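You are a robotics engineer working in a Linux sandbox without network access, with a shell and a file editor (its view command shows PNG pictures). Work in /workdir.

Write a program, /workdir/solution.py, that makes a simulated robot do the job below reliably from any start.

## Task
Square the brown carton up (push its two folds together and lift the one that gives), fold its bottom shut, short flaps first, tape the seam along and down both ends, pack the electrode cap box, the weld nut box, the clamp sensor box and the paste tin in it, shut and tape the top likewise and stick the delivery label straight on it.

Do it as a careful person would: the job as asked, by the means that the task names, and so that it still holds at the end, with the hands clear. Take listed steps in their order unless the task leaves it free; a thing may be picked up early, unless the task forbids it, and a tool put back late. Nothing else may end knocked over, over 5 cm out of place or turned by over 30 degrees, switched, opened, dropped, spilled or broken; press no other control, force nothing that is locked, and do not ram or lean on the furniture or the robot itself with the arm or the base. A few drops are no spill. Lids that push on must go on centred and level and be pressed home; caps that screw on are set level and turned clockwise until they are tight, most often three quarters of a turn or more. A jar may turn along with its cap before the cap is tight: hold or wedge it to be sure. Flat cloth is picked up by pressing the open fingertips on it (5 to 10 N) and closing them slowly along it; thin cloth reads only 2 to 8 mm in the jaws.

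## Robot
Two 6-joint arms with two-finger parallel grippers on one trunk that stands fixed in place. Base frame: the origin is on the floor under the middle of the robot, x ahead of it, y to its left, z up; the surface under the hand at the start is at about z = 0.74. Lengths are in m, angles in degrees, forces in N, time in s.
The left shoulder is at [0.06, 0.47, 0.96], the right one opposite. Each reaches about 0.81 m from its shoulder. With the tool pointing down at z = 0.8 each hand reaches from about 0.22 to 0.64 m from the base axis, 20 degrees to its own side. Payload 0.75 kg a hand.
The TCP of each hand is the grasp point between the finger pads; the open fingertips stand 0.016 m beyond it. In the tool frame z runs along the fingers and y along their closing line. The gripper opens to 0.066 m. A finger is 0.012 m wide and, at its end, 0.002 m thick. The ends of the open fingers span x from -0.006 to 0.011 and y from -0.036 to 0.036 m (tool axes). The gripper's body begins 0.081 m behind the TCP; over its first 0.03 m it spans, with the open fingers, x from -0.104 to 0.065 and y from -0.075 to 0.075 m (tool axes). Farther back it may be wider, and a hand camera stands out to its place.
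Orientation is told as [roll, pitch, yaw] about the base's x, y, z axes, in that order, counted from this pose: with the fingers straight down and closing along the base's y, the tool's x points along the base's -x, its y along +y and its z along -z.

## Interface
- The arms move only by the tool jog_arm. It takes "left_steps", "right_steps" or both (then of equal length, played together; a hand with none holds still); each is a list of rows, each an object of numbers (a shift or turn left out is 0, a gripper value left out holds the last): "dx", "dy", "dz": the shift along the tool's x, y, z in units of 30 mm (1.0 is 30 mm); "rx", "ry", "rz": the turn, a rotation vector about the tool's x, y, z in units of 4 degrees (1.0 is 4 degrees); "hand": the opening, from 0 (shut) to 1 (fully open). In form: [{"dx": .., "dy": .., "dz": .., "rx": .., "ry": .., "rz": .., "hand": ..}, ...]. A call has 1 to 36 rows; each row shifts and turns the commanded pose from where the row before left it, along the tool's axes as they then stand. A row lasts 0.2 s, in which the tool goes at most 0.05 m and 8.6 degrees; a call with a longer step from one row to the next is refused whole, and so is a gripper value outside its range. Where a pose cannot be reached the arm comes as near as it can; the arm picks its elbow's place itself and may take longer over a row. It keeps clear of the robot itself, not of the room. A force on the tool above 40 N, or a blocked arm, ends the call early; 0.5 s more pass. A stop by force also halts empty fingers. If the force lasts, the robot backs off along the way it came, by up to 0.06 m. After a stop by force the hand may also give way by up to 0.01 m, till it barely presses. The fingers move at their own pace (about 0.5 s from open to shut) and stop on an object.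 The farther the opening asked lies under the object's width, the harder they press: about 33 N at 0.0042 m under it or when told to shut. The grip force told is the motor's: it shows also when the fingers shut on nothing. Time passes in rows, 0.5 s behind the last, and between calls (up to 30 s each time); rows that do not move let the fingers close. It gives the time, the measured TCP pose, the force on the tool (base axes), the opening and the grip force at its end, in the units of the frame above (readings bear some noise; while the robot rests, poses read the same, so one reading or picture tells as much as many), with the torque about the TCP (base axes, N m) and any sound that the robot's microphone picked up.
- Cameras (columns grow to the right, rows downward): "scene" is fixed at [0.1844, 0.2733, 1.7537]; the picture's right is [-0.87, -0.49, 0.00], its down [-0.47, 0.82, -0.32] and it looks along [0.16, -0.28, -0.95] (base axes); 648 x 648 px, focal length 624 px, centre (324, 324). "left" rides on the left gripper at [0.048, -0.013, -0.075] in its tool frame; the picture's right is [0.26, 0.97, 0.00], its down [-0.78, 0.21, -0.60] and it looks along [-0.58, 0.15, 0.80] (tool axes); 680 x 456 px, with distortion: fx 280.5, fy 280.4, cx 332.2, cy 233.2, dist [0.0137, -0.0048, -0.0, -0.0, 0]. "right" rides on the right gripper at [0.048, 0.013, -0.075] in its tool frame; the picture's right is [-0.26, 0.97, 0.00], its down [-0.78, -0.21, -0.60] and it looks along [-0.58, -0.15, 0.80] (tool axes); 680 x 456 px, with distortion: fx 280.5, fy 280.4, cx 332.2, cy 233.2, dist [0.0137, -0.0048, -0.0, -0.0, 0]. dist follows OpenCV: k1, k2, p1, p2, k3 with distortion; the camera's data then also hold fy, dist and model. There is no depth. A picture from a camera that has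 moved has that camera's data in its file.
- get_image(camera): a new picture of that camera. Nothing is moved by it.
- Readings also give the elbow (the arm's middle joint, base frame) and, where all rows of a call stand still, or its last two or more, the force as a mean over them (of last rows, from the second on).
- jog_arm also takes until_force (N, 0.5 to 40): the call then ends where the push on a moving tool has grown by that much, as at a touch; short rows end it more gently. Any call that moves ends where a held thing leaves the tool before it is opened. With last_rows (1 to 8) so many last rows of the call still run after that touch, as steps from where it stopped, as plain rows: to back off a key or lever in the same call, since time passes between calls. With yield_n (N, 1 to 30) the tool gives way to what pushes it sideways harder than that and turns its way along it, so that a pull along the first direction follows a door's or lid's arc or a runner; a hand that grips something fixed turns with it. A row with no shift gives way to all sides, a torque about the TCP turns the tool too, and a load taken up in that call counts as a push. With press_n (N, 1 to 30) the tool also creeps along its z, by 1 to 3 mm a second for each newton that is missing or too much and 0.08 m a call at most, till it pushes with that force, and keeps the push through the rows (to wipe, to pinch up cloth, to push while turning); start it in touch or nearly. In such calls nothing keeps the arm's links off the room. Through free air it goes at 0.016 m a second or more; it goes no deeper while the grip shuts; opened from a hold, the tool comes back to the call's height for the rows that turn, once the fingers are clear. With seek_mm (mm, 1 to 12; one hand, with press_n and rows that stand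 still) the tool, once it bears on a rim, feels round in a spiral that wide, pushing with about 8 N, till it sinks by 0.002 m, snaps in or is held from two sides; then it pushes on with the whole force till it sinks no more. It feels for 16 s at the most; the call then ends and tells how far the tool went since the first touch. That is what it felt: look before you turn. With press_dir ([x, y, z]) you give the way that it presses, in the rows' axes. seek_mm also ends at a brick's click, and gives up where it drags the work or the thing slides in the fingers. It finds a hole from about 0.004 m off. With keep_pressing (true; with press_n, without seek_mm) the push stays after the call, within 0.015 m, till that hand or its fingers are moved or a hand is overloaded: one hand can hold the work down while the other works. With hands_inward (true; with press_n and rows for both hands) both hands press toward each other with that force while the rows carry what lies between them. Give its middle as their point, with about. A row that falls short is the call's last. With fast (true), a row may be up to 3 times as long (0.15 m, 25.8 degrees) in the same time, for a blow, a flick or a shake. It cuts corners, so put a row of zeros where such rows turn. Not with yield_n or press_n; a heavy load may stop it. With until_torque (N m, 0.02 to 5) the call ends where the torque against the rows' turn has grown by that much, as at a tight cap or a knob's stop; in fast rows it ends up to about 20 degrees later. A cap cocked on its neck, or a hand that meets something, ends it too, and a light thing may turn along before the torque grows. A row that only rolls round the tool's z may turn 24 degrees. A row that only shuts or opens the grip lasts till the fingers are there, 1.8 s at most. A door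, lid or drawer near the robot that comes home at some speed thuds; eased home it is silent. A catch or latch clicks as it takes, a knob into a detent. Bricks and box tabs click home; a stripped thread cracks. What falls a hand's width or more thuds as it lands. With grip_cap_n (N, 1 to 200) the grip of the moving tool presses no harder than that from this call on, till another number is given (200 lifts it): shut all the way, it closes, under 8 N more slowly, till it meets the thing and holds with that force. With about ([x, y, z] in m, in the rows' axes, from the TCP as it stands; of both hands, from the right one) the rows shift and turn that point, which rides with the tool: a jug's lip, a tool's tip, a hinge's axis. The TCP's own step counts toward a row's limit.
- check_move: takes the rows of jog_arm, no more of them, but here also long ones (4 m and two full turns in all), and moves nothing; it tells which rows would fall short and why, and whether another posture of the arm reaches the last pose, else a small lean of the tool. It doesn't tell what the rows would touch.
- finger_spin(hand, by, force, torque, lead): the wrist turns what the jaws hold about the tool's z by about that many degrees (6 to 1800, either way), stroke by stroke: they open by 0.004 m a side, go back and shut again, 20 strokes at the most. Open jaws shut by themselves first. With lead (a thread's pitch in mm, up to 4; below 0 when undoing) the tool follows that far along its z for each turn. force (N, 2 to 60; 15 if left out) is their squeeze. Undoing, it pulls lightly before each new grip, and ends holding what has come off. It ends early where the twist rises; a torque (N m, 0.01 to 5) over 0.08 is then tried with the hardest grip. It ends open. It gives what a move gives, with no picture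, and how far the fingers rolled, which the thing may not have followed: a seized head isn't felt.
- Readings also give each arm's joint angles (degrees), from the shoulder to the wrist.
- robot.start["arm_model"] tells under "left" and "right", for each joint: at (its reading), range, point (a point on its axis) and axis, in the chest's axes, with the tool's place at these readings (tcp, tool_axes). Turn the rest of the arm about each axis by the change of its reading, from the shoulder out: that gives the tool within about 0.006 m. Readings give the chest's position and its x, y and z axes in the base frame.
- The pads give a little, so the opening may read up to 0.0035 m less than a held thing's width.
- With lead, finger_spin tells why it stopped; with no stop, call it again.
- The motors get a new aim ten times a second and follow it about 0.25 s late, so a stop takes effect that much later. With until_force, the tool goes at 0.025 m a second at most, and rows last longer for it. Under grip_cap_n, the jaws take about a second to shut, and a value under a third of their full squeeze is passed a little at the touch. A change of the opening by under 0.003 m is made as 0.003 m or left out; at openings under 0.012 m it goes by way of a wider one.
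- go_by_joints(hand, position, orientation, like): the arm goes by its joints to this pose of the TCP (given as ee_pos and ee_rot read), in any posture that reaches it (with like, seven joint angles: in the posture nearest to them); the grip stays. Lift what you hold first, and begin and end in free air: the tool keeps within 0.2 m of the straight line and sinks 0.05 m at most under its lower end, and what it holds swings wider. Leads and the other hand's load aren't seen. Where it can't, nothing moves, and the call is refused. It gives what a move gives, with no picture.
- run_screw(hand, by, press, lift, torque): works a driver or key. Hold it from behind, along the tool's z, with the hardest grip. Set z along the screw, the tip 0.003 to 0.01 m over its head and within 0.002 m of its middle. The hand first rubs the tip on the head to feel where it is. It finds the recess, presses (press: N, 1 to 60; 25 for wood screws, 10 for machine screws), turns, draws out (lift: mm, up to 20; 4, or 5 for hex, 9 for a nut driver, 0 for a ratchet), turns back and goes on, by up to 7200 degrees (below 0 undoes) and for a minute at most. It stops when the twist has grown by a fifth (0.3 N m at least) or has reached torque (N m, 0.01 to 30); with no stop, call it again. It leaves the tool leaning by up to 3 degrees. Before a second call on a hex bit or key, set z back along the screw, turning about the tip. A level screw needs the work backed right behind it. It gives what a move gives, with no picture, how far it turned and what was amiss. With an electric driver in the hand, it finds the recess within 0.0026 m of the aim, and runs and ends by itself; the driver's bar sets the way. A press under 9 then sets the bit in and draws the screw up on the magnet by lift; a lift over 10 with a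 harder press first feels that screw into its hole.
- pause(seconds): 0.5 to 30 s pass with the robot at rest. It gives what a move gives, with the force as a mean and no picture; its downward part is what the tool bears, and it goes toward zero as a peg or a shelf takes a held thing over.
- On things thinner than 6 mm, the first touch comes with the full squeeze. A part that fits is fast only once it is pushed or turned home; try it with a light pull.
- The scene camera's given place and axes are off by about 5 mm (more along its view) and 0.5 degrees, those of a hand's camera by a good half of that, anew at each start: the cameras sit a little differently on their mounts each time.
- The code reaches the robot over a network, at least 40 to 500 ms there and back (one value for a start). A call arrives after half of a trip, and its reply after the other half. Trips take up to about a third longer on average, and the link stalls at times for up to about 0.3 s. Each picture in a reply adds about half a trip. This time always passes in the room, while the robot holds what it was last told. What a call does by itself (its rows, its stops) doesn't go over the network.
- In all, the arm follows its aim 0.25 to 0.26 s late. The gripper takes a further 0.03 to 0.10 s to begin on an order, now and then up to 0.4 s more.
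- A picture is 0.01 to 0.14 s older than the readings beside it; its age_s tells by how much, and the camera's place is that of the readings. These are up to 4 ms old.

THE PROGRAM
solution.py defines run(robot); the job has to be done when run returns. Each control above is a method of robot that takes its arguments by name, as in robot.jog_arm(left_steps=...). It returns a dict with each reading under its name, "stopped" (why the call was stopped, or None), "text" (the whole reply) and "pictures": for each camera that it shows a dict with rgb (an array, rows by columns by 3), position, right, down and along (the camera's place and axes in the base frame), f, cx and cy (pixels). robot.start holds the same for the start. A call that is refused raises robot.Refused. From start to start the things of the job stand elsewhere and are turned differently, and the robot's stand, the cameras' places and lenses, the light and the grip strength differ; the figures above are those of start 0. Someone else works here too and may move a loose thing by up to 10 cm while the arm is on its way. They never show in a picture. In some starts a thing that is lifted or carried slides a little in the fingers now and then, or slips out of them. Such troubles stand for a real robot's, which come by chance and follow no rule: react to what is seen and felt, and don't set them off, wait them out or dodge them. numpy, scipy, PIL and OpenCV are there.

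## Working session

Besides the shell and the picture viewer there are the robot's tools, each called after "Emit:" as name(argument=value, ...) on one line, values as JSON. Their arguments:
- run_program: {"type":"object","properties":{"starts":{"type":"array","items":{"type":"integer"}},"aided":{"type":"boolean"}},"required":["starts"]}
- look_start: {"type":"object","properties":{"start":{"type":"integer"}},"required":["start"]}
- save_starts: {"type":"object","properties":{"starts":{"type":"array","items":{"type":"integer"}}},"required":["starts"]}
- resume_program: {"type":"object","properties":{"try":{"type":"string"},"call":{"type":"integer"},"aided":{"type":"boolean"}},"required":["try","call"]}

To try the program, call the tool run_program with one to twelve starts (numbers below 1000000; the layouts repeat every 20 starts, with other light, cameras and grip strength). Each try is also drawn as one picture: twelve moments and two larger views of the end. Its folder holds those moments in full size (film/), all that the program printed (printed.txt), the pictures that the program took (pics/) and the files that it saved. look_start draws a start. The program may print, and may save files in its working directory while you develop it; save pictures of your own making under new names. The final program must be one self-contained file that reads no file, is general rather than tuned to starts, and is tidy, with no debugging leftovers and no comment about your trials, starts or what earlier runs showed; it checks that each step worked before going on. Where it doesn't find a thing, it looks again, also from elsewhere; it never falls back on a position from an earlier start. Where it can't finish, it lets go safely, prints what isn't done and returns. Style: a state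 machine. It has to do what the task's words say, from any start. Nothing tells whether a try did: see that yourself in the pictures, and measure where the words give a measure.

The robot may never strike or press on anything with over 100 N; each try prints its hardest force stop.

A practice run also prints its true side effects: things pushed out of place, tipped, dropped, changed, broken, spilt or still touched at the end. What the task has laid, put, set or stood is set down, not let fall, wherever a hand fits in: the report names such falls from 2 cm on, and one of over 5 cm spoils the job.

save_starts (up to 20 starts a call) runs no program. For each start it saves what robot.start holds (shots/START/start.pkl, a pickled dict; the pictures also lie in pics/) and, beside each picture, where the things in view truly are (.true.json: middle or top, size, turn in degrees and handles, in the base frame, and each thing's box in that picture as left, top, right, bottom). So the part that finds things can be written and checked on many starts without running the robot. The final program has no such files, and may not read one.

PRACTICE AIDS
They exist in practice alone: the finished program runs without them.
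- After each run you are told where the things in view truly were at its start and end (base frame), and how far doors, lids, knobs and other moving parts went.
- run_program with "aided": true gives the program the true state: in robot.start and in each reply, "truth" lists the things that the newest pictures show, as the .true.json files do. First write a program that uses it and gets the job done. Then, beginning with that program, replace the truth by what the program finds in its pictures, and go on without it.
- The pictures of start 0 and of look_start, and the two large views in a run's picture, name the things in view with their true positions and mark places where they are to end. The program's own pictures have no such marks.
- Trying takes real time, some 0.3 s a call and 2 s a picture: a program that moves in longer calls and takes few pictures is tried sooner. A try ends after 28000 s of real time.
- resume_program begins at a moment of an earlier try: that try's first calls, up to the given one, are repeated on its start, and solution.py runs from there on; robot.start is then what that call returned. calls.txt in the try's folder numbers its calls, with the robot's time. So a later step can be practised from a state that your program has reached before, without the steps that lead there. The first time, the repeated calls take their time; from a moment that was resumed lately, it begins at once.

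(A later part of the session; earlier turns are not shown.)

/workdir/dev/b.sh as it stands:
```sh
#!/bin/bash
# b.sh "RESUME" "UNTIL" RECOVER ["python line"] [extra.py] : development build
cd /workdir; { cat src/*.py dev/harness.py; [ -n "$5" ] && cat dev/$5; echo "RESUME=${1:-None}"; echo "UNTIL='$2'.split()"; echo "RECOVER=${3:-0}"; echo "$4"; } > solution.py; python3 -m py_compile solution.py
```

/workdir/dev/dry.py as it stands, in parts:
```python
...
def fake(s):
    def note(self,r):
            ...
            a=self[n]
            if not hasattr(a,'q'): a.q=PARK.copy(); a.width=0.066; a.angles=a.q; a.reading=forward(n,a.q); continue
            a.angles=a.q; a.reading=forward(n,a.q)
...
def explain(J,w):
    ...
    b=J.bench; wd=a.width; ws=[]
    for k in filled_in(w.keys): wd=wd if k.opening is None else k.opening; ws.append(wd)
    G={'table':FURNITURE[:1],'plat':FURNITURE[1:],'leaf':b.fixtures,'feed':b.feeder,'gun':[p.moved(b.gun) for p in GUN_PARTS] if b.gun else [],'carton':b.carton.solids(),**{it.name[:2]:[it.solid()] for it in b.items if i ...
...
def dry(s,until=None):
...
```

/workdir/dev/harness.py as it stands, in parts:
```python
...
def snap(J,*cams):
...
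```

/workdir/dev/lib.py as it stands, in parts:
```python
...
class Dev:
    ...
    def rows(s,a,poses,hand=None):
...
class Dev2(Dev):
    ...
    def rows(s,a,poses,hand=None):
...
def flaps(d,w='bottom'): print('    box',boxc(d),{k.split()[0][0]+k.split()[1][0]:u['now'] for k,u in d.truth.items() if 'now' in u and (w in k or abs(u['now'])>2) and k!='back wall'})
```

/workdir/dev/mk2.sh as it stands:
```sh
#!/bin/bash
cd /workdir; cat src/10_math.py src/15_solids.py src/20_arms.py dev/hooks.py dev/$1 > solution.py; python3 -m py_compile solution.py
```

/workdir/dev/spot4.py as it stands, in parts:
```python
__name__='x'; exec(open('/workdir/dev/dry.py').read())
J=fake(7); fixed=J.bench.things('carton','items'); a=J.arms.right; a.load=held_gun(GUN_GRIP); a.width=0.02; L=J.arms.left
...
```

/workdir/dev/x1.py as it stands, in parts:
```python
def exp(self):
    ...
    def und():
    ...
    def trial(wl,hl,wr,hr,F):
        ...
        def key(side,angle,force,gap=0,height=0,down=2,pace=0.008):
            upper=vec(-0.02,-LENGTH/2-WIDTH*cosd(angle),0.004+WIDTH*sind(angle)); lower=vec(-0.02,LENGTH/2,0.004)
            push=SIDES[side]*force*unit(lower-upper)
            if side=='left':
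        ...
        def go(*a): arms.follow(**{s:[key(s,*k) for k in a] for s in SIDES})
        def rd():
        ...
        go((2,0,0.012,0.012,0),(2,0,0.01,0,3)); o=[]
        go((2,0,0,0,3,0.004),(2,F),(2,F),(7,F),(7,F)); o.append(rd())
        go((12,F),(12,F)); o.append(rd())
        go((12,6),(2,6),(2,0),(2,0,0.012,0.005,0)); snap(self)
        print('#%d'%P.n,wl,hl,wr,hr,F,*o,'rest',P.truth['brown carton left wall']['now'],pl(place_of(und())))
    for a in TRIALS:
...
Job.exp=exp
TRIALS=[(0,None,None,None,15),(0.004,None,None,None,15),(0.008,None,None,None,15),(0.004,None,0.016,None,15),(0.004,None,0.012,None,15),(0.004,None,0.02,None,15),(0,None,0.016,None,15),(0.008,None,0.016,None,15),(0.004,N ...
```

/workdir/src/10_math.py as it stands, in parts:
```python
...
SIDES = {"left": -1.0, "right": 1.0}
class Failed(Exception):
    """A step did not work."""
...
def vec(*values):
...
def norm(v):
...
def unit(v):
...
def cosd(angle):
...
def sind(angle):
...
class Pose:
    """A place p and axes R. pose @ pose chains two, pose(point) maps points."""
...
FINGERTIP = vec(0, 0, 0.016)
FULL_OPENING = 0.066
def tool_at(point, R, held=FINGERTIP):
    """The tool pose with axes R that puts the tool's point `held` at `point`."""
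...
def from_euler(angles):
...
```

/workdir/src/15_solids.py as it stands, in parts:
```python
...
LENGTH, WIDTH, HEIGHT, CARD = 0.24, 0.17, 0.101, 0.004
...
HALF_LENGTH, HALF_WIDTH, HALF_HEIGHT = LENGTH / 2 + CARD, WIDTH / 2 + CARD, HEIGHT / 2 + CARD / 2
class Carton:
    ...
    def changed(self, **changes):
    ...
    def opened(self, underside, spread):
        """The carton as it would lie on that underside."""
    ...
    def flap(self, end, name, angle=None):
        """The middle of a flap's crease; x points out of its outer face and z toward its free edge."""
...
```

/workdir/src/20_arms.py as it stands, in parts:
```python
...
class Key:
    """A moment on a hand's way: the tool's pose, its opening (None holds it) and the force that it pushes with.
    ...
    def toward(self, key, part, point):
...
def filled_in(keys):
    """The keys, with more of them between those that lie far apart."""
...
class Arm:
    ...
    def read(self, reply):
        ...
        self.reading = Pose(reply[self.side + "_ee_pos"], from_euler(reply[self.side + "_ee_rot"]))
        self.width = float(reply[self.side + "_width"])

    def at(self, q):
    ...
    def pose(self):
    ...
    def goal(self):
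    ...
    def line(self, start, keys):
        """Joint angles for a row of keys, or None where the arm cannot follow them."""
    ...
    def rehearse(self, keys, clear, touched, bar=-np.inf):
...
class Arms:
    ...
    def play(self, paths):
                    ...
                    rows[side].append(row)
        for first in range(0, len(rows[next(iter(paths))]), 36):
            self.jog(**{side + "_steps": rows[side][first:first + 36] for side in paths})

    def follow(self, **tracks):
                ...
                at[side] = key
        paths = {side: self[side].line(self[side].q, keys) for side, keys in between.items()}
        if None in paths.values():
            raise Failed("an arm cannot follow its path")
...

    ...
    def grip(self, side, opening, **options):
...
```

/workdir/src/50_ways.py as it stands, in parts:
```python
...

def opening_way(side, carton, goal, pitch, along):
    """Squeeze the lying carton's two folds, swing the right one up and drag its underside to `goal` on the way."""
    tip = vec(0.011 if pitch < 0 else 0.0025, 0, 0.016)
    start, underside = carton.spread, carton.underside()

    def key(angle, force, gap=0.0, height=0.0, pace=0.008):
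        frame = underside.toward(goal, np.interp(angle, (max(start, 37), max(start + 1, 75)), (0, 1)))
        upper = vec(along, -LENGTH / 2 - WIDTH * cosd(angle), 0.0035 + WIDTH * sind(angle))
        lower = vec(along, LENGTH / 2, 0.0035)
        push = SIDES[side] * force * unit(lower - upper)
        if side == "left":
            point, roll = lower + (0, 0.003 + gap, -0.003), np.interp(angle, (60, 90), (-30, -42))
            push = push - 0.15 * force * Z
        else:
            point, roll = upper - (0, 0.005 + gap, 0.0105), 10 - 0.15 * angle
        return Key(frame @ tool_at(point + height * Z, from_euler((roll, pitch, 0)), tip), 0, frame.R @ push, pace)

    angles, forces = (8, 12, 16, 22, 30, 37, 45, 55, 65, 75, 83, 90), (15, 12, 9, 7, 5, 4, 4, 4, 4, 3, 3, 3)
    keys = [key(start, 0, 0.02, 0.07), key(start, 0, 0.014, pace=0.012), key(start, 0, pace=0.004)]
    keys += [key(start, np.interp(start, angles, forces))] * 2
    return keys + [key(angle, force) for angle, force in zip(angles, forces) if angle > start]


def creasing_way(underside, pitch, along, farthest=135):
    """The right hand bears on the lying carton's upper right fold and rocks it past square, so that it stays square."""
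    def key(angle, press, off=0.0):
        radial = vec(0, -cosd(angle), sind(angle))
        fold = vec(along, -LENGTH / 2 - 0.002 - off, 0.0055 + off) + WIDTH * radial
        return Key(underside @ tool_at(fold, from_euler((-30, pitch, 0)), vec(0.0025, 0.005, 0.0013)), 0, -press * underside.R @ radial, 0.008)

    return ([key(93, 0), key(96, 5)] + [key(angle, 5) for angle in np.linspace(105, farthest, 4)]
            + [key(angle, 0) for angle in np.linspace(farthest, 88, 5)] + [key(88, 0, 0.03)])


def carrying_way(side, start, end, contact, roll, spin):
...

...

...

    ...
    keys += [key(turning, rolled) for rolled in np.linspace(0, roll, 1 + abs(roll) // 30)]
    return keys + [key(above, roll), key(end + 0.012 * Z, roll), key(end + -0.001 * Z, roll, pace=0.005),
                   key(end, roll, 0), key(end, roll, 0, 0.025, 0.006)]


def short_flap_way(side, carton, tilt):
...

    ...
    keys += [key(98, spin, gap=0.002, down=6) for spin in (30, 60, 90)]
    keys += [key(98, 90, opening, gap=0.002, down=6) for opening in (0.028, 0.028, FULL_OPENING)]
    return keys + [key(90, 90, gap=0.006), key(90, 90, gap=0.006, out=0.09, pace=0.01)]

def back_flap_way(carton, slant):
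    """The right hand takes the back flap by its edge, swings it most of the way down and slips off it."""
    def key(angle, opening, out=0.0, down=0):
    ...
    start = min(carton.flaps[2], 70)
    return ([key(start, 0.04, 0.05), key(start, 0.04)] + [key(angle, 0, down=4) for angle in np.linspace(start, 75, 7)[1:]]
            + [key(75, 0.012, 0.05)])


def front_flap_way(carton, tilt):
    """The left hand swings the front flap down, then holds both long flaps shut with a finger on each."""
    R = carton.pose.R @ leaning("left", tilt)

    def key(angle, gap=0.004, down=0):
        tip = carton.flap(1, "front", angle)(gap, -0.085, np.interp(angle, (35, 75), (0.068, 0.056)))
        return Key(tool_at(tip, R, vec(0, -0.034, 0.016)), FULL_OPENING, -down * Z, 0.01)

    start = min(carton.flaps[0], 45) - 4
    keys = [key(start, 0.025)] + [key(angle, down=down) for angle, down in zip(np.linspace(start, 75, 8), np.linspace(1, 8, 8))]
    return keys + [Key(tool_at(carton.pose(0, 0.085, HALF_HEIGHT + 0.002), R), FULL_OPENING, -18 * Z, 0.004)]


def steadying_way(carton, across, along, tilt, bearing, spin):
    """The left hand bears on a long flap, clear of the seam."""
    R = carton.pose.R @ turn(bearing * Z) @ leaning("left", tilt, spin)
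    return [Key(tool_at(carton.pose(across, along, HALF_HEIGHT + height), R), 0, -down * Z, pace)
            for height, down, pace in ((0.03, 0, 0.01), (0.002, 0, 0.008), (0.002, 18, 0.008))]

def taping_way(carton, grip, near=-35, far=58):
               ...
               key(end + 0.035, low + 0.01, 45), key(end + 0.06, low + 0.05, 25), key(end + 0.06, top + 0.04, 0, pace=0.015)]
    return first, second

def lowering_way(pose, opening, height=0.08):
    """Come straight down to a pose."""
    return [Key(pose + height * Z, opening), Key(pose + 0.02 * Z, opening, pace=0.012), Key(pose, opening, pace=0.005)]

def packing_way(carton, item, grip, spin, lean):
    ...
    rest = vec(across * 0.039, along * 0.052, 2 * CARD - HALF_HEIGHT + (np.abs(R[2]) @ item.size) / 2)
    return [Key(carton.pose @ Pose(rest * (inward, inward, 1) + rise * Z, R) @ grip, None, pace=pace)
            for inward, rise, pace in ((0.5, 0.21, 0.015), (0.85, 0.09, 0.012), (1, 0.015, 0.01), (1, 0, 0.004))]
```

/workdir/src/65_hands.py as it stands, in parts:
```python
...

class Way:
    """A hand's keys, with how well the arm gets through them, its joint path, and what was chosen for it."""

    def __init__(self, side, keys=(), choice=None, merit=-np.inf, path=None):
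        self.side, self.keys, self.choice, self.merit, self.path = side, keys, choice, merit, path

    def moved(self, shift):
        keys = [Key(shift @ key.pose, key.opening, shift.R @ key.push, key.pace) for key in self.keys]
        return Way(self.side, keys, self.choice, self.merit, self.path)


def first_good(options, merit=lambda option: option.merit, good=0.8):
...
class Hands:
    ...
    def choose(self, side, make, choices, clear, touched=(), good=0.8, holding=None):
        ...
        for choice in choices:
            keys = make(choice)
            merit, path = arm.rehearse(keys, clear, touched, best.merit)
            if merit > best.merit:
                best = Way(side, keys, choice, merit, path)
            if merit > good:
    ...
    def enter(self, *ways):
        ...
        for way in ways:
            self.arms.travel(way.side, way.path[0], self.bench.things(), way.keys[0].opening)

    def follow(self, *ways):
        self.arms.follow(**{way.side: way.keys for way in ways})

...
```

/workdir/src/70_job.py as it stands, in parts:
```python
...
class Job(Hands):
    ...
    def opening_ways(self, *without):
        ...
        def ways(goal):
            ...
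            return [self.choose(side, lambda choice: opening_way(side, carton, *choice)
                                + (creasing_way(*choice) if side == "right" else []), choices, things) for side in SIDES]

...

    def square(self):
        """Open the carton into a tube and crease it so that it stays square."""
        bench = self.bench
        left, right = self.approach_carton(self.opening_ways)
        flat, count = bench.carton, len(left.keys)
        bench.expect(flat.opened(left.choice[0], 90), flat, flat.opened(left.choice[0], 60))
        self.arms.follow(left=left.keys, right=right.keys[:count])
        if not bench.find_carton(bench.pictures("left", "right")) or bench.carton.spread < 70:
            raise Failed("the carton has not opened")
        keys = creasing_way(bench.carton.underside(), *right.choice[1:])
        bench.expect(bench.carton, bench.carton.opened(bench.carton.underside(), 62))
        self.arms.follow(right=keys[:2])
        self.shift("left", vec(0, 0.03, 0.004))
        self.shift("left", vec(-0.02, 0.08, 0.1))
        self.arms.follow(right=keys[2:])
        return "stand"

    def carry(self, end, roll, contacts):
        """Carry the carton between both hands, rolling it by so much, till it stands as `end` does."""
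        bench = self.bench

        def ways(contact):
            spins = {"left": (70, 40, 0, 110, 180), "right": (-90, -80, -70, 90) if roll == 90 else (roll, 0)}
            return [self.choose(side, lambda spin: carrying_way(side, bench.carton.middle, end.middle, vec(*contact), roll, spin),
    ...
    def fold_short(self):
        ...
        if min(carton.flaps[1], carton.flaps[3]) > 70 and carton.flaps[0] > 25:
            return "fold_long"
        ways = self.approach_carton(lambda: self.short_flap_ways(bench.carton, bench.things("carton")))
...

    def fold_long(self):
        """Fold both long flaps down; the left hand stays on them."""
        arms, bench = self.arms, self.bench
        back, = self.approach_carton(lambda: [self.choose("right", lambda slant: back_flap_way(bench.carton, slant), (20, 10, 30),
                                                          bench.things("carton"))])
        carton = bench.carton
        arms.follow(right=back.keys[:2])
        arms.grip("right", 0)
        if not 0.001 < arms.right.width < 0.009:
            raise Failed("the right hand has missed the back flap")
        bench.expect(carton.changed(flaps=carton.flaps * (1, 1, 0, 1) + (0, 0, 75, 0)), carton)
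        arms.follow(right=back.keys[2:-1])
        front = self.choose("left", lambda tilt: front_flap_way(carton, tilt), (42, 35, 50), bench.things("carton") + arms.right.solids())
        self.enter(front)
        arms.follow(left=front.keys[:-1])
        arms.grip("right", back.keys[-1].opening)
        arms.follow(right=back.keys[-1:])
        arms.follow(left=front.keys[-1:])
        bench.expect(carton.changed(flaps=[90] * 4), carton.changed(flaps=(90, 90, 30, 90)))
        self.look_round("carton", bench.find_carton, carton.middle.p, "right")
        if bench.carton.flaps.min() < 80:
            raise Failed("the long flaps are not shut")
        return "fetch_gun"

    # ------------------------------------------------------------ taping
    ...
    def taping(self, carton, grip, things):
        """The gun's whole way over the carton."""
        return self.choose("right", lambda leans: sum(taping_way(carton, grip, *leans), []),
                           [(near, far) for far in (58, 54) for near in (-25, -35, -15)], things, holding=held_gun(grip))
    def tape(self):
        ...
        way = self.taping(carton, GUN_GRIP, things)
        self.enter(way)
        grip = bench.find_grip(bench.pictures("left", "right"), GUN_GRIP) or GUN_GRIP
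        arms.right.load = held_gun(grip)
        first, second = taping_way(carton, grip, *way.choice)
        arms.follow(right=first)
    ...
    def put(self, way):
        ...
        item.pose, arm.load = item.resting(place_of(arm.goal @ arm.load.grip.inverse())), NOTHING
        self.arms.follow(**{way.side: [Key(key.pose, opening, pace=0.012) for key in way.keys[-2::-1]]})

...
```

```bash
cd /workdir; cut -c190-330 runs/007_start7/printed.txt | tail -5;  awk '/^def run/{f=1} f' runs/011_start7/solution.py | cut -c1-220; cut -c1-170 runs/011_start7/printed.txt; for r in 008 009 010; do awk '/^def run/{f=1} f' runs/${r}_start7/solution.py | cut -c1-160 | tail -8 | head -6; sed 's/.*| brown carton.*left wall/LW/' runs/${r}_start7/printed.txt | tail -4 | cut -c1-100; done
```

```text
4, 0.75], -91.0, 4) | left wall 2.0
4, 0.753], -91.0, 6) | left wall 2.0
 -0.163, 0.759], -91.0, 8) | left wall 2.0
 -0.162, 0.765], -91.0, 11) | left wall 2.0
 -0.16, 0.773], -90.0, 15) | left wall 2.0
def run(robot):
    d=D3(robot,7)
    x=0.325
    RL,RR=rpy(-30,0,0),rpy(10,0,0)
    d.go(right=tip((x,-0.47,0.86),RR),left=tip((x,-0.033,0.86),RL),hand={'left':0,'right':0})
    d.pic('scene')
    yl=-0.045; yr=yl-0.41
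    d.go(right=tip((x,yr-0.014,0.77),RR),left=tip((x,yl+0.014,0.77),RL),v=0.02)
    d.go(right=tip((x,yr-0.014,0.739),RR),left=tip((x,yl+0.014,0.739),RL),v=0.02)
    for k in (0,20,30):
        r=d.go(right=tip((x,yr-0.004+k/1000,0.74+k/6000),RR),left=tip((x,yl+0.005-k/2500,0.74),RL),v=0.003); d.st(k)
    yB=yl-0.24+0.003
    def R_(a,r=0.168,dy=0.0):
        return tip(V(x,yB+dy-r*np.cos(np.radians(a)),0.74+r*np.sin(np.radians(a))),rpy(min(10+max(0,a-8)*1.3,75),0,0))
    for a,r,dl in ((6,.148,-7),(10,.155,-5),(14,.162,-1),(20,.168,3),(30,.168,5),(45,.166,6),(60,.163,6),(75,.16,6)):
        d.go(right=R_(a,r),left=tip((x,yl+dl/1000,0.741),rpy(-30-max(0,a-45)/4,0,0)),v=0.008); d.st(a)
    d.pics('a')
    for a in (60,45):
        d.go(right=R_(a,.16),v=0.008); d.st(a)
    for a in (75,85,92):
        d.go(right=R_(a,.155),left=tip((x,yl+0.008,0.745),rpy(-42,0,0)),v=0.008); d.st(a)
    d.pics('b')
    for a in (80,65,50):
        d.go(right=R_(a,.155),v=0.008); d.st(a)
    d.take(robot.pause(seconds=10)); d.st('wait')
0 t8 L[326,-31,757] F[-6,11,5] R[330,-460,758] F[5,-1,0] C[0.335,-0.165,0.742] -90.0 0  Lw:2
20 t10 L[330,-33,756] F[-10,21,12] R[330,-455,758] F[7,-13,-8] C[0.339,-0.161,0.742] -91.0 0  Lw:2
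30 t12 L[336,-32,756] F[-12,29,15] R[331,-454,759] F[8,-21,-6] C[0.343,-0.16,0.742] -91.0 0  Lw:3
6 t13 L[336,-32,756] F[-10,24,12] R[332,-453,770] F[5,-19,-8] C[0.344,-0.16,0.742] -91.0 0  Lw:6
10 t14 L[336,-32,756] F[-5,16,11] R[331,-451,782] F[5,-13,-5] C[0.344,-0.16,0.742] -91.0 0  Lw:10
14 t15 L[337,-33,756] F[5,2,8] R[325,-451,791] F[0,-8,-7] C[0.343,-0.161,0.743] -92.0 1  Lw:12
20 t17 L[337,-32,756] F[8,-8,1] R[324,-451,809] F[-2,-4,-7] C[0.342,-0.161,0.75] -92.0 4  Lw:10
30 t18 L[337,-30,756] F[9,-7,2] R[327,-446,837] F[-7,-5,3] C[0.343,-0.158,0.759] -92.0 8  Lw:10
45 t20 L[335,-27,754] F[6,-5,0] R[326,-414,866] F[-6,0,2] C[0.342,-0.157,0.745] -92.0 1  Lw:41
60 t22 L[335,-27,753] F[8,-5,0] R[328,-379,888] F[-1,-1,3] C[0.343,-0.153,0.775] -91.0 16  Lw:23
75 t24 L[335,-26,753] F[7,-3,2] R[328,-340,898] F[8,-4,-7] C[0.344,-0.149,0.788] -91.0 23  Lw:21
60 t28 L[335,-26,753] F[5,-2,0] R[325,-375,885] F[-7,4,3] C[0.343,-0.153,0.779] -91.0 18  Lw:18
45 t30 L[335,-26,753] F[5,-2,-1] R[323,-404,860] F[0,0,-6] C[0.343,-0.154,0.77] -91.0 13  Lw:18
75 t32 L[330,-25,752] F[5,-6,-5] R[330,-339,895] F[4,-2,4] C[0.343,-0.148,0.787] -89.0 22  Lw:22
85 t34 L[329,-25,752] F[4,-5,-4] R[328,-312,898] F[8,-5,-7] C[0.342,-0.144,0.796] -89.0 27  Lw:19
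92 t35 L[329,-25,752] F[3,-4,-4] R[328,-292,899] F[7,-2,-7] C[0.343,-0.142,0.8] -89.0 29  Lw:25
80 t39 L[328,-25,752] F[4,-4,-5] R[324,-321,898] F[-7,2,3] C[0.341,-0.145,0.794] -90.0 26  Lw:18
65 t41 L[326,-26,752] F[4,-4,-6] R[324,-360,886] F[-7,4,3] C[0.34,-0.152,0.783] -90.0 20  Lw:17
50 t42 L[326,-26,753] F[3,-2,-5] R[323,-391,864] F[-2,2,-7] C[0.339,-0.154,0.775] -90.0 16  Lw:17
wait t53 L[326,-26,754] F[2,-3,-2] R[324,-392,865] F[0,0,-6] C[0.34,-0.154,0.774] -90.0 16  Lw:17
    pl,RL=d.cmd['left'];pr,RR=d.cmd['right']
    u=unit(pl-pr)
    # commanded poses of the earlier try
    x=0.325;a=40
    c=V(x,-0.285-0.17*np.cos(np.radians(a))+0.006,0.736+0.17*np.sin(np.radians(a)))
    for k in range(14):
LW 2.0
LW 2.0
LW 2.0
LW 2.0
        for k in (0,10,20,28):
            r=d.go(right=tip((x,yr-0.004+k/1000,0.74+k/6000),RR),left=tip((x,yl+0.005-k/2500,0.74),RL),v=0.003)
            a=st(k)
        r=d.go(right=(d.cmd['right'][0]+0.012*Z,None),v=0.003); a=st('up')
        if a>5: break
        d.go(right=tip((x,yr-0.004,0.742),RR),left=tip((x,yl+0.005,0.74),RL),v=0.005)
10 FL [-8. 13.  5.] FR [ 5. -6. -4.] L [ 0.331 -0.031  0.756] R [ 0.335 -0.453  0.757] [0.34, -0.159
20 FL [-11.  20.  11.] FR [  7. -13.  -7.] L [ 0.335 -0.031  0.756] R [ 0.335 -0.453  0.757] [0.343,
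28 FL [-12.  26.  14.] FR [  6. -19.  -7.] L [ 0.339 -0.031  0.757] R [ 0.336 -0.453  0.758] [0.346,
up FL [-11.  26.  14.] FR [  6. -17.  -8.] L [ 0.34  -0.03   0.757] R [ 0.337 -0.452  0.771] [0.347,
    for a in (70,60,50,40):
        d.go(right=R_(a,.16),v=0.008); st(a)
    for a in (75,85,92):
        d.go(right=R_(a,.155),left=tip((x,yA+0.002,0.745),rpy(-42,0,0)),v=0.008); st(a)
    d.pic('right','r4');d.pic('left','l4');d.pic('scene','s4')
    for a in (85,75,65,50):
75 FL [ 1. -4. -4.] FR [-7.  2.  3.] L [ 0.336 -0.027  0.753] R [ 0.335 -0.333  0.894] [0.348, -0.15
65 FL [ 2. -3. -4.] FR [-7.  3.  5.] L [ 0.336 -0.027  0.753] R [ 0.335 -0.357  0.885] [0.348, -0.15
50 FL [ 1. -3. -5.] FR [-6.  4.  5.] L [ 0.336 -0.026  0.753] R [ 0.335 -0.39   0.864] [0.348, -0.15
wait FL [ 2. -1. -4.] FR [-2.  2.  3.] L [ 0.337 -0.026  0.754] R [ 0.337 -0.391  0.864] [0.348, -0.
```

```bash
cd /workdir; python3 - <<'E'
p='dev/x1.py'; s=open(p).read()
s=s.replace("push=SIDES[side]*force*unit(lower-upper)","push=SIDES[side]*(force if side=='right' else min(force,14))*unit(lower-upper)")
a=s.index("        go((2,0,0,0,3,0.004)"); b=s.index("        print('#%d'")
s=s[:a]+'''        go((2,0,0,0,3,0.004),(2,14),(2,14))
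        for f in (17,20,23,26,29,32):
            go((F,f),(F,f)); snap(self); sp=P.truth['brown carton left wall']['now']; o.append('%d/%d:%.1f'%(P.last['left_wrist_force'][1],P.last['right_wrist_force'][1],sp))
            if sp>3: break
        o.append(rd())
        go((F,4),(2,4),(2,0),(2,0,0.012,0.005,0)); snap(self)
'''+s[b:]
s=s[:s.index("TRIALS=[")]+"TRIALS=[(0,None,None,None,4),(0.004,None,None,None,4),(0.008,None,None,None,4),(0.004,None,0.016,None,4),(0.004,None,0.012,None,4),(0,None,0.016,None,4),(0,None,None,None,8),(0,0.004,None,None,4)]\n"
s=s.replace("        U=und()\n","        U=und()\n")
open(p,'w').write(s)
E
dev/b.sh "('061_start7',54,'pre')" "" 0 "Job.pre=lambda s:(s.enter(*s.opening_ways()),'exp')[1]" x1.py
```

```text
(no output)
```

Emit:
resume_program(try="061_start7", call=54, aided=true)

```text
start 7: the program ran to its end; ended at 279 s after 107 calls; force stops 0; side effects: none; picture: runs/067_start7/film.png
truly, at the start (base frame, m): brown carton middle [0.335, -0.165, 0.742], turned -90.0 degrees; electrode cap box middle [0.25, 0.025, 0.754], turned -2.0 degrees; brown carton inside top [0.29, -0.165, 0.828], turned -90.0 degrees; weld nut box middle [0.396, 0.162, 0.759], turned -178.0 degrees; clamp sensor box middle [0.402, 0.024, 0.757], turned 55.0 degrees; paste tin middle [0.276, 0.214, 0.758], turned 58.0 degrees; delivery label middle [0.5, 0.075, 0.815], turned -90.0 degrees; brown carton back top flap middle [0.429, -0.335, 0.752], turned to 0.0 degrees (shut 90.0, open 0.0); brown carton back wall middle [0.335, -0.335, 0.752], turned to 178.0 degrees (shut 90.0, open 0.0); leaflet middle [0.669, -0.27, 0.873], turned -90.0 degrees; brown carton front top flap middle [0.429, -0.165, 0.742],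 turned to 0.0 degrees (shut 90.0, open 0.0); brown carton left top flap middle [0.425, -0.13, 0.749], turned to 0.0 degrees (shut 90.0, open 0.0); brown carton left wall middle [0.335, -0.13, 0.749], turned to 2.0 degrees (shut 90.0, open 0.0); brown carton back bottom flap middle [0.241, -0.335, 0.752], turned to 0.0 degrees (shut 90.0, open 0.0); red tape gun middle [0.374, -0.566, 0.769], turned 10.0 degrees; brown carton front bottom flap middle [0.241, -0.165, 0.742], turned to 0.0 degrees (shut 90.0, open 0.0)
truly, at the end (base frame, m): electrode cap box middle [0.407, 0.243, 0.754], turned 0.0 degrees; brown carton inside top [0.361, -0.144, 0.828], turned -98.0 degrees; weld nut box middle [0.396, 0.162, 0.759], turned -178.0 degrees; clamp sensor box middle [0.285, 0.321, 0.757], turned 0.0 degrees; paste tin middle [0.276, 0.214, 0.758], turned 58.0 degrees; delivery label middle [0.5, 0.075, 0.815], turned -90.0 degrees; brown carton left wall middle [0.41, -0.116, 0.749], turned to 2.0 degrees (shut 90.0, open 0.0); brown carton left bottom flap middle [0.321, -0.103, 0.749], turned to -0.2 degrees (shut 90.0, open 0.0); red tape gun middle [0.391, -0.577, 0.769], turned 9.0 degrees; brown carton front bottom flap middle [0.312, -0.137, 0.742], turned to 0.5 degrees (shut 90.0, open 0.0); brown carton left top flap middle [0.499, -0.129, 0.749], turned to -0.2 degrees (shut 90.0, open 0.0); brown carton front top flap middle [0.498, -0.164, 0.742], turned to 0.5 degrees (shut 90.0, open 0.0); brown carton right wall middle [0.375, -0.354, 0.745], turned to 2.0 degrees (shut 90.0, open 0.0); brown carton back wall middle [0.38, -0.319, 0.752], turned to 178.0 degrees (shut 90.0, open 0.0); label feeder middle [0.526, 0.075, 0.777], turned -90.0 degrees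; brown carton back top flap middle [0.473, -0.332, 0.752], turned to -0.1 degrees (shut 90.0, open 0.0)
truly, parts that move: brown carton back top flap turns from 90 (shut) to 0 (open) degrees: 0 at the start, -0.2 to 0 on the way, -0.1 at the end; brown carton back wall turns from 90 (shut) to 0 (open) degrees: 178 at the start, 174.7 to 178 on the way, 178 at the end; brown carton front top flap turns from 90 (shut) to 0 (open) degrees: 0 at the start, 0 to 0.7 on the way, 0.5 at the end; brown carton left top flap turns from 90 (shut) to 0 (open) degrees: 0 at the start, -0.3 to 0 on the way, -0.2 at the end; brown carton left wall turns from 90 (shut) to 0 (open) degrees: 2 at the start, 2 to 5.4 on the way, 2 at the end; brown carton back bottom flap turns from 90 (shut) to 0 (open) degrees: 0 at the start, -0.3 to 0.1 on the way, -0.2 at the end; brown carton front bottom flap turns from 90 (shut) to 0 (open) degrees: 0 at the start, 0 to 0.7 on the way, 0.5 at the end; brown carton left bottom flap turns from 90 (shut) to 0 (open) degrees: 0 at the start, -0.3 to 0 on the way, -0.2 at the end
```

```bash
cd /workdir; cat runs/067_start7/log.txt | cut -c1-200
```

```text
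#54 t0 cpu0 pic0 == pre
   #54 enter l 1.0 (P[340,-198,740][180,0,-180],0,-0.03) r 1.0 (P[340,-198,740][180,0,-180],0,-0.01)
#56 t157 cpu0 pic0 == exp
#68 0 None None None 4 19/-16:2.0 19/-18:2.0 20/-20:4.0 eL[1,1,-1] eR[-4,5,1] F20/-20 sp4.0 rest 2.0 (329,-168,-0.6)
#85 0.004 None None None 4 25/-15:2.0 23/-18:2.0 23/-22:2.0 23/-25:2.0 22/-26:2.0 24/-30:2.0 eL[1,1,0] eR[-5,6,1] F24/-30 sp2.0 rest 2.0 (332,-156,-0.6)
#102 0.008 None None None 4 22/-16:2.0 23/-19:2.0 22/-20:2.0 23/-22:2.0 23/-24:2.0 23/-27:2.0 eL[2,2,-2] eR[-3,8,2] F23/-27 sp2.0 rest 2.0 (334,-145,-0.6)
#113 0.004 None 0.016 None 4 23/-18:2.0 21/-20:2.0 20/-22:5.3 eL[1,1,0] eR[-5,6,3] F20/-22 sp5.4 rest 2.4 (345,-160,-1.1)
#120 0.004 None 0.012 None 4 25/-18:4.6 eL[-1,1,-2] eR[-3,4,2] F25/-18 sp4.6 rest 2.4 (356,-175,-1.7)
#127 0 None 0.016 None 4 28/-18:5.0 eL[-3,0,-2] eR[-1,3,3] F28/-18 sp5.0 rest 2.6 (369,-190,-2.9)
#144 0 None None None 8 23/-16:2.0 23/-19:2.0 23/-20:2.0 23/-24:2.0 22/-26:2.0 23/-29:2.0 eL[-1,0,-2] eR[-5,6,1] F23/-29 sp2.0 rest 2.0 (383,-207,-2.9)
#161 0 0.004 None None 4 6/-1:2.0 5/-1:2.0 8/-1:2.0 6/-1:2.0 6/0:2.0 5/0:2.0 eL[-35,-31,12] eR[-10,48,1] F5/0 sp2.0 rest 2.0 (398,-153,-8.6)
end #161 t278 cpu1
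```

```bash
cd /workdir; python3 - <<'E'
def sub(p,*pairs):
    s=open(p).read()
    for a,b in zip(pairs[::2],pairs[1::2]):
        assert s.count(a)==1,(p,a,s.count(a)); s=s.replace(a,b)
    open(p,'w').write(s)
open('dev/ed.py','w').write('''def sub(p,*pairs):
    p='/workdir/'+p; s=open(p).read()
    for a,b in zip(pairs[::2],pairs[1::2]):
        assert s.count(a)==1,(p,a,s.count(a)); s=s.replace(a,b)
    open(p,'w').write(s)
def redef(p,name,text):
    """replace def/class `name` (top level or method) by text"""
    import re
    p='/workdir/'+p; L=open(p).read().split('\\n')
    idx=[i for i,l in enumerate(L) if re.match(r'\\s*(def|class) %s\\\\b'%name,l) and len(l)-len(l.lstrip())==len(text.lstrip('\\n'))-len(text.lstrip())] if text.strip() else [i for i,l in enumerate(L) if re.match(r'\\s*(def|class) %s\\\\b'%name,l)]
    assert len(idx)==1,(name,idx); i=idx[0]; ind=len(L[i])-len(L[i].lstrip()); j=i+1
    while j<len(L) and (not L[j].strip() or len(L[j])-len(L[j].lstrip())>ind): j+=1
    if text.strip():
        while not L[j-1].strip(): j-=1
        L[i:j]=text.strip('\\n').split('\\n')
    else: del L[i:j]
    open(p,'w').write('\\n'.join(L))
''')
E
python3 - <<'E'
exec(open('/workdir/dev/ed.py').read())
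sub('src/20_arms.py','''        self.width = float(reply[self.side + "_width"])
''','''        self.width, self.force = float(reply[self.side + "_width"]), vec(*reply[self.side + "_wrist_force"])
''')
redef('src/65_hands.py','Way','''
class Way:
    """A hand's keys in stages, with what was chosen for them, how well the arm gets through them, and its joint path."""

    def __init__(self, side, stages=(), choice=None, merit=-np.inf, path=None):
        self.side, self.stages, self.choice, self.merit, self.path = side, list(stages), choice, merit, path

    def moved(self, shift):
        stages = [[Key(shift @ key.pose, key.opening, shift.R @ key.push, key.pace) for key in stage] for stage in self.stages]
        return Way(self.side, stages, self.choice, self.merit, self.path)
''')
sub('src/65_hands.py','''            keys = make(choice)
            merit, path = arm.rehearse(keys, clear, touched, best.merit)
            if merit > best.merit:
                best = Way(side, keys, choice, merit, path)''','''            stages = make(choice)
            merit, path = arm.rehearse(sum(stages, []), clear, touched, best.merit)
            if merit > best.merit:
                best = Way(side, stages, choice, merit, path)''',
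'way.keys[0].opening','way.stages[0][0].opening',
'''        self.arms.follow(**{way.side: way.keys for way in ways})''','''        """Go through the next stage of each way, in step."""
        self.arms.follow(**{way.side: way.stages.pop(0) for way in ways})''')
redef('src/50_ways.py','opening_way','''
def opening_way(side, carton, goal, pitch, along):
    """Squeeze the lying carton's two folds; lift the right one a little; swing it up, dragging the underside to `goal`."""
    tip = vec(0.011 if pitch < 0 else 0.0025, 0, 0.016)
    start, underside = carton.spread, carton.underside()

    def key(angle, force, gap=0.0, height=0.0, down=0, pace=0.008):
        frame = underside.toward(goal, np.interp(angle, (max(start, 37), max(start + 1, 75)), (0, 1)))
        upper = vec(along, -LENGTH / 2 - WIDTH * cosd(angle), CARD + WIDTH * sind(angle))
        lower = vec(along, LENGTH / 2, CARD)
        if side == "left":
            point, force = lower + (0, 0.002 + gap, -0.003), min(force, 14)
            R = from_euler((np.interp(angle, (60, 90), (-30, -42)), pitch, -10 * (pitch < 0)))
        else:
            point, R, down = upper - (0, 0.005 + gap, 0.011), from_euler((10 - 0.15 * angle, pitch, 0)), 0
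        return Key(frame @ tool_at(point + height * Z, R, tip), 0, frame.R @ (SIDES[side] * force * unit(lower - upper) - down * Z), pace)

    angles, forces = (4, 8, 12, 16, 22, 30, 37, 45, 55, 65, 75, 83, 90), (18, 22, 18, 14, 11, 8, 6, 5, 4, 4, 3, 3, 3)
    squeeze = [key(start, 0, 0.02, 0.07), key(start, 0, 0.014, 0.01, pace=0.012), key(start, 0, 0.012, down=5, pace=0.004),
               key(start, 0, down=5, pace=0.004), key(start, min(np.interp(start, angles, forces), 14), down=4)]
    swing = [(angle, key(angle, force, down=3)) for angle, force in zip(angles, forces) if angle > start]
    return [squeeze + [key for angle, key in swing if angle < 5], [key for angle, key in swing if 5 < angle < 35],
            [key for angle, key in swing if angle > 35]]
''')
redef('src/50_ways.py','creasing_way','''
def creasing_way(underside, pitch, along, farthest=135):
    """The right hand bears on the lying carton's upper right fold; it rocks that past square, so that it stays square."""
    def key(angle, press, off=0.0):
        radial = vec(0, -cosd(angle), sind(angle))
        fold = vec(along, -LENGTH / 2 - 0.002 - off, 0.0055 + off) + WIDTH * radial
        return Key(underside @ tool_at(fold, from_euler((-30, pitch, 0)), vec(0.0025, 0.005, 0.0013)), 0, -press * underside.R @ radial, 0.008)

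    return [[key(93, 0), key(96, 5)], [key(angle, 5) for angle in np.linspace(105, farthest, 4)]
            + [key(angle, 0) for angle in np.linspace(farthest, 88, 5)] + [key(88, 0, 0.03)]]
''')
sub('src/50_ways.py',
'''    return keys + [key(above, roll), key(end + 0.012 * Z, roll), key(end + -0.001 * Z, roll, pace=0.005),
                   key(end, roll, 0), key(end, roll, 0, 0.025, 0.006)]''','''    return [keys + [key(above, roll), key(end + 0.012 * Z, roll), key(end + -0.001 * Z, roll, pace=0.005),
                    key(end, roll, 0), key(end, roll, 0, 0.025, 0.006)]]''',
'''    return keys + [key(90, 90, gap=0.006), key(90, 90, gap=0.006, out=0.09, pace=0.01)]''','''    return [keys + [key(90, 90, gap=0.006), key(90, 90, gap=0.006, out=0.09, pace=0.01)]]''',
'for opening in (0.028, 0.028, FULL_OPENING)','for opening in (0.022, 0.022, FULL_OPENING)',
'''    return ([key(start, 0.04, 0.05), key(start, 0.04)] + [key(angle, 0, down=4) for angle in np.linspace(start, 75, 7)[1:]]
            + [key(75, 0.012, 0.05)])''','''    return [[key(start, 0.04, 0.05), key(start, 0.04)], [key(angle, 0, down=4) for angle in np.linspace(start, 75, 7)[1:]],
            [key(75, 0.012), key(75, 0.012), key(75, 0.012, 0.05)]]''',
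'''"""The right hand takes the back flap by its edge, swings it most of the way down and slips off it."""''','''"""The right hand comes round the back flap's edge; swings it most of the way down; slips off it."""''',
'''    return [Key(tool_at(carton.pose(across, along, HALF_HEIGHT + height), R), 0, -down * Z, pace)
            for height, down, pace in ((0.03, 0, 0.01), (0.002, 0, 0.008), (0.002, 18, 0.008))]''','''    return [[Key(tool_at(carton.pose(across, along, HALF_HEIGHT + height), R), 0, -down * Z, pace)
             for height, down, pace in ((0.03, 0, 0.01), (0.002, 0, 0.008), (0.002, 18, 0.008))]]''',
'    return first, second','    return [first, second]',
'''    return [Key(pose + height * Z, opening), Key(pose + 0.02 * Z, opening, pace=0.012), Key(pose, opening, pace=0.005)]''','''    return [[Key(pose + height * Z, opening), Key(pose + 0.02 * Z, opening, pace=0.012), Key(pose, opening, pace=0.005)]]''',
'''    return [Key(carton.pose @ Pose(rest * (inward, inward, 1) + rise * Z, R) @ grip, None, pace=pace)
            for inward, rise, pace in ((0.5, 0.21, 0.015), (0.85, 0.09, 0.012), (1, 0.015, 0.01), (1, 0, 0.004))]''','''    return [[Key(carton.pose @ Pose(rest * (inward, inward, 1) + rise * Z, R) @ grip, None, pace=pace)
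             for inward, rise, pace in ((0.5, 0.21, 0.015), (0.85, 0.09, 0.012), (1, 0.015, 0.01), (1, 0, 0.004))]]''')
redef('src/50_ways.py','front_flap_way','''
def front_flap_way(carton, tilt):
    """The left hand swings the front flap down; opens its other finger over the back flap; holds both flaps shut."""
    R = carton.pose.R @ leaning("left", tilt)

    def key(angle, opening, gap=0.004, down=0):
        tip = carton.flap(1, "front", angle)(gap, -0.085, np.interp(angle, (35, 75), (0.068, 0.056)))
        return Key(tool_at(tip, R, vec(0, -opening / 2 - 0.001, 0.016)), opening, -down * Z, 0.01)

    start = min(carton.flaps[0], 45) - 4
    return [[key(start, 0, 0.025)] + [key(angle, 0, down=down) for angle, down in zip(np.linspace(start, 80, 8), np.linspace(2, 9, 8))],
            [key(55, 0), key(55, FULL_OPENING), key(65, FULL_OPENING, down=5), key(75, FULL_OPENING, down=8)],
            [Key(tool_at(carton.pose(0, 0.085, HALF_HEIGHT + 0.002), R), FULL_OPENING, -18 * Z, 0.004)]]
''')
redef('src/70_job.py','square','''
    def square(self):
        """Open the carton into a tube and crease it so that it stays square."""
        arms, bench = self.arms, self.bench
        left, right = self.approach_carton(self.opening_ways)
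        flat, back_down = bench.carton, {way.side: way.stages[0][:-5:-1] for way in (left, right)}
        bench.expect(flat.opened(left.choice[0], 90), flat, flat.opened(left.choice[0], 60))
        self.follow(left, right)
        while flat.spread < 5 and norm(arms.right.push) < 29 and max(norm(arms.left.force), norm(arms.right.force)) < 33:
            arms.follow(right=[Key(arms.right.goal, 0, arms.right.push + 3 * unit(arms.right.push))])
        self.follow(left, right)
        if norm(arms.left.pose(FINGERTIP) - arms.right.pose(FINGERTIP)) > norm(arms.left.goal(FINGERTIP) - arms.right.goal(FINGERTIP)) + 0.008:
            arms.follow(**back_down)
            bench.expect(flat)
            raise Failed("the fold does not give")
        self.follow(left, right)
        bench.expect(bench.carton, bench.carton.opened(bench.carton.underside(), 62))
        self.follow(right)
        self.shift("left", vec(0, 0.03, 0.004))
        self.shift("left", vec(-0.02, 0.08, 0.1))
        self.follow(right)
        return "stand"
''')
redef('src/70_job.py','fold_long','''
    def fold_long(self):
        """Fold both long flaps down; the left hand stays on them."""
        arms, bench = self.arms, self.bench

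        def ways():
            things = bench.things("carton")
            return [self.choose("left", lambda tilt: front_flap_way(bench.carton, tilt), (42, 35, 50), things),
                    self.choose("right", lambda slant: back_flap_way(bench.carton, slant), (20, 10, 30), things)]

        front, back = self.approach_carton(ways)
        carton = bench.carton
        bench.expect(carton.changed(flaps=[90] * 4), carton.changed(flaps=(60, 90, 0, 90)), carton.changed(flaps=(60, 90, 55, 90)))
        self.follow(back)
        arms.grip("right", 0)
        if not 0.001 < arms.right.width < 0.009:
            raise Failed("the right hand has missed the back flap")
        for way in (front, back, front, back, front):
            self.follow(way)
        self.look_round("carton", bench.find_carton, carton.middle.p, "right")
        if bench.carton.flaps.min() < 80:
            raise Failed("the long flaps are not shut")
        return "fetch_gun"
''')
sub('src/70_job.py','lambda leans: sum(taping_way(carton, grip, *leans), []),','lambda leans: taping_way(carton, grip, *leans),',
'''        self.enter(way)
        self.follow(way)
        self.arms.grip(way.side, opening)
''','''        back = [Key(key.pose, opening, pace=0.012) for key in way.stages[0][-2::-1]]
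        self.enter(way)
        self.follow(way)
        self.arms.grip(way.side, opening)
''','''[Key(key.pose, opening, pace=0.012) for key in way.keys[-2::-1]]})''','back})')
sub('src/20_arms.py','''        paths = {side: self[side].line(self[side].q, keys) for side, keys in between.items()}
        if None in paths.values():''','''        paths = {side: self[side].line(self[side].q, keys) for side, keys in between.items()}
        if None in paths.values():''')
sub('dev/dry.py','filled_in(w.keys)','filled_in(sum(w.stages,[]))','a.width=0.066; a.angles=a.q;','a.width=0.066; a.force=0*Z; a.angles=a.q;')
sub('src/20_arms.py',"for first in range(0, len(rows[next(iter(paths))]), 36):","for first in range(0, max(map(len, rows.values())), 36):")
E
dev/two.sh dry.py 7 3 | cut -c1-250; dev/b.sh "('061_start7',54)" "stand" 0 "TRACE={'square':(2,('scene',))}"
```

```text
7 (0.375, -0.175, 12) 7s rows2433 clear: >el clear: >cl pack: >we r0.2carton@8/9 pack: >pa r0.2carton@7/9 pack: >el r0.3carton@7/9 pack: >cl r0.2carton@7/9
3 (0.375, -0.175, 12) 8s rows2500 clear: >el clear: >we square: l0.3q[41,63,50,29,43,8]@4/22 pack: >el r0.3carton@7/9 pack: >we r0.2carton@8/9 pack: >pa r0.2carton@7/9 pack: >cl r0.2carton@7/9Traceback (most recent call last):
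  File "<stdin>", line 5, in <module>
  File "<string>", line 11, in redef
AssertionError: ('Way', [])
```

Emit:
resume_program(try="061_start7", call=54, aided=true)

```text
start 7: the program ran to its end; ended at 206 s after 42 calls; force stops 0; side effects: none; picture: runs/068_start7/film.png
truly, at the start (base frame, m): brown carton middle [0.335, -0.165, 0.742], turned -90.0 degrees; electrode cap box middle [0.25, 0.025, 0.754], turned -2.0 degrees; brown carton inside top [0.29, -0.165, 0.828], turned -90.0 degrees; weld nut box middle [0.396, 0.162, 0.759], turned -178.0 degrees; clamp sensor box middle [0.402, 0.024, 0.757], turned 55.0 degrees; paste tin middle [0.276, 0.214, 0.758], turned 58.0 degrees; delivery label middle [0.5, 0.075, 0.815], turned -90.0 degrees; brown carton back top flap middle [0.429, -0.335, 0.752], turned to 0.0 degrees (shut 90.0, open 0.0); brown carton back wall middle [0.335, -0.335, 0.752], turned to 178.0 degrees (shut 90.0, open 0.0); leaflet middle [0.669, -0.27, 0.873], turned -90.0 degrees; brown carton front top flap middle [0.429, -0.165, 0.742], turned to 0.0 degrees (shut 90.0, open 0.0); brown carton left top flap middle [0.425, -0.13, 0.749], turned to 0.0 degrees (shut 90.0, open 0.0); brown carton left wall middle [0.335, -0.13, 0.749], turned to 2.0 degrees (shut 90.0, open 0.0); brown carton back bottom flap middle [0.241, -0.335, 0.752], turned to 0.0 degrees (shut 90.0, open 0.0); red tape gun middle [0.374, -0.566, 0.769], turned 10.0 degrees; brown carton front bottom flap middle [0.241, -0.165, 0.742], turned to 0.0 degrees (shut 90.0, open 0.0)
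truly, at the end (base frame, m): brown carton middle [0.352, -0.189, 0.742], turned -91.0 degrees; electrode cap box middle [0.407, 0.243, 0.754], turned 0.0 degrees; weld nut box middle [0.396, 0.162, 0.759], turned -178.0 degrees; clamp sensor box middle [0.285, 0.321, 0.757], turned 0.0 degrees; paste tin middle [0.276, 0.214, 0.758], turned 58.0 degrees; delivery label middle [0.5, 0.075, 0.815], turned -90.0 degrees; brown carton right wall middle [0.35, -0.331, 0.826], turned to 76.2 degrees (shut 90.0, open 0.0); brown carton back wall middle [0.352, -0.229, 0.911], turned to 103.8 degrees (shut 90.0, open 0.0); brown carton left bottom flap middle [0.265, -0.085, 0.827], turned to 0.0 degrees (shut 90.0, open 0.0); brown carton right bottom flap middle [0.26, -0.329, 0.826], turned to -0.0 degrees (shut 90.0, open 0.0); brown carton left wall middle [0.355, -0.087, 0.827], turned to 76.2 degrees (shut 90.0, open 0.0); brown carton back bottom flap middle [0.258, -0.227, 0.911], turned to 0.0 degrees (shut 90.0, open 0.0); brown carton right top flap middle [0.44, -0.333, 0.826], turned to -0.0 degrees (shut 90.0, open 0.0); brown carton back top flap middle [0.446, -0.231, 0.911], turned to 0.0 degrees (shut 90.0, open 0.0); brown carton left top flap middle [0.444, -0.089, 0.827], turned to 0.0 degrees (shut 90.0, open 0.0); label feeder middle [0.526, 0.075, 0.777], turned -90.0 degrees
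truly, parts that move: brown carton back top flap turns from 90 (shut) to 0 (open) degrees: 0 at the start, 0 to 0 on the way, 0 at the end; brown carton back wall turns from 90 (shut) to 0 (open) degrees: 178 at the start, 46.9 to 178 on the way, 103.8 at the end; brown carton front top flap turns from 90 (shut) to 0 (open) degrees: 0 at the start, 0 to 0.2 on the way, 0.1 at the end; brown carton left top flap turns from 90 (shut) to 0 (open) degrees: 0 at the start, 0 to 0 on the way, 0 at the end; brown carton left wall turns from 90 (shut) to 0 (open) degrees: 2 at the start, 2 to 133.1 on the way, 76.2 at the end; brown carton back bottom flap turns from 90 (shut) to 0 (open) degrees: 0 at the start, 0 to 0 on the way, 0 at the end; brown carton front bottom flap turns from 90 (shut) to 0 (open) degrees: 0 at the start, 0 to 0 on the way, 0 at the end; brown carton left bottom flap turns from 90 (shut) to 0 (open) degrees: 0 at the start, 0 to 0 on the way, 0 at the end
```

```bash
cd /workdir; cat runs/068_start7/log.txt | cut -c1-150
```

```text
#54 t0 cpu0 pic0 == square
   #54 enter l 1.0 (P[340,-198,740][180,0,-180],0,-0.03) r 1.0 (P[340,-198,740][180,0,-180],0,-0.01)
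   #59 t157 flat_carton ok (329,-252,-0.3) sp2 [0,0,0,0] | (335,-250,0.0) z747 sp2.0
     #61 k1 l[304,-22,756] e[1,0,2] F[-4,9,6] w0.0 r[321,-479,757] e[1,0,1] F[2,-1,4] w0.0 (335,-250,0.0) z747 sp2.0
     #63 k3 l[300,-39,757] e[-2,-3,2] F[-2,17,6] w0.0 r[320,-463,756] e[-1,2,0] F[2,-13,-1] w0.0 (334,-251,0.2) z747 sp2.0
     #65 k5 l[300,-40,757] e[-3,-3,2] F[-3,18,4] w0.0 r[318,-462,772] e[-2,1,-1] F[4,-15,-8] w0.0 (334,-252,0.5) z755 sp2.0
     #67 k7 l[300,-40,757] e[-3,-3,2] F[0,10,3] w0.0 r[318,-457,795] e[-2,0,0] F[-3,-10,-8] w0.0 (334,-250,0.0) z766 sp13.7
     #69 k9 l[305,-36,755] e[3,0,1] F[0,6,2] w0.0 r[321,-448,833] e[0,-7,-1] F[-1,-9,-6] w0.0 (338,-243,-0.7) z784 sp13.7
     #71 k11 l[305,-42,756] e[0,0,1] F[-8,15,4] w0.0 r[322,-421,868] e[-1,-1,-1] F[-1,-4,-8] w0.0 (338,-233,0.0) z802 sp42.3
     #73 k13 l[313,-56,755] e[1,2,1] F[-5,13,4] w0.0 r[331,-389,903] e[1,-2,0] F[-1,-5,-2] w0.0 (346,-224,0.0) z819 sp63.3
     #75 k15 l[319,-61,752] e[4,3,0] F[6,-3,-5] w0.0 r[335,-344,920] e[1,-2,2] F[-8,-7,5] w0.0 (351,-206,-0.5) z828 sp81.5
     #77 k16 l[318,-62,752] e[3,2,0] F[4,-5,-6] w0.0 r[335,-322,920] e[1,0,1] F[-6,-6,1] w0.0 (351,-194,0.0) z829 sp89.9
   #80 t180 carton ok (344,-195,-0.6) sp90 [1,0,1,3] | (350,-194,0.0) z829 sp90.1
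     #82 k1 r[337,-312,920] e[1,-8,2] F[-9,-10,12] w0.0 (353,-191,0.0) z829 sp92.5
     #84 k0 l[316,-32,755] e[1,2,-1] F[6,-10,-9] w0.0 (353,-190,0.0) z828 sp93.2
     #86 k0 l[296,47,855] e[1,1,-2] F[6,-9,-6] w0.0 (353,-189,0.0) z828 sp93.6
     #88 k1 r[337,-253,902] e[1,-4,-1] F[-7,-8,2] w0.0 (353,-158,0.0) z821 sp113.9
     #90 k3 r[340,-210,867] e[3,-10,-2] F[-8,-11,2] w0.0 (354,-134,-0.5) z805 sp133.1
     #92 k5 r[338,-229,892] e[1,-1,1] F[8,10,-3] w0.0 (353,-145,-1.4) z816 sp121.2
     #94 k7 r[337,-293,917] e[1,-1,0] F[8,10,-1] w0.0 (352,-178,-1.2) z828 sp97.5
     #96 k9 r[336,-358,950] e[1,-1,1] F[9,8,-3] w0.0 (352,-209,-1.4) z826 sp76.3
#96 t205 cpu0 pic23 == stand
end #96 t205 cpu0
```

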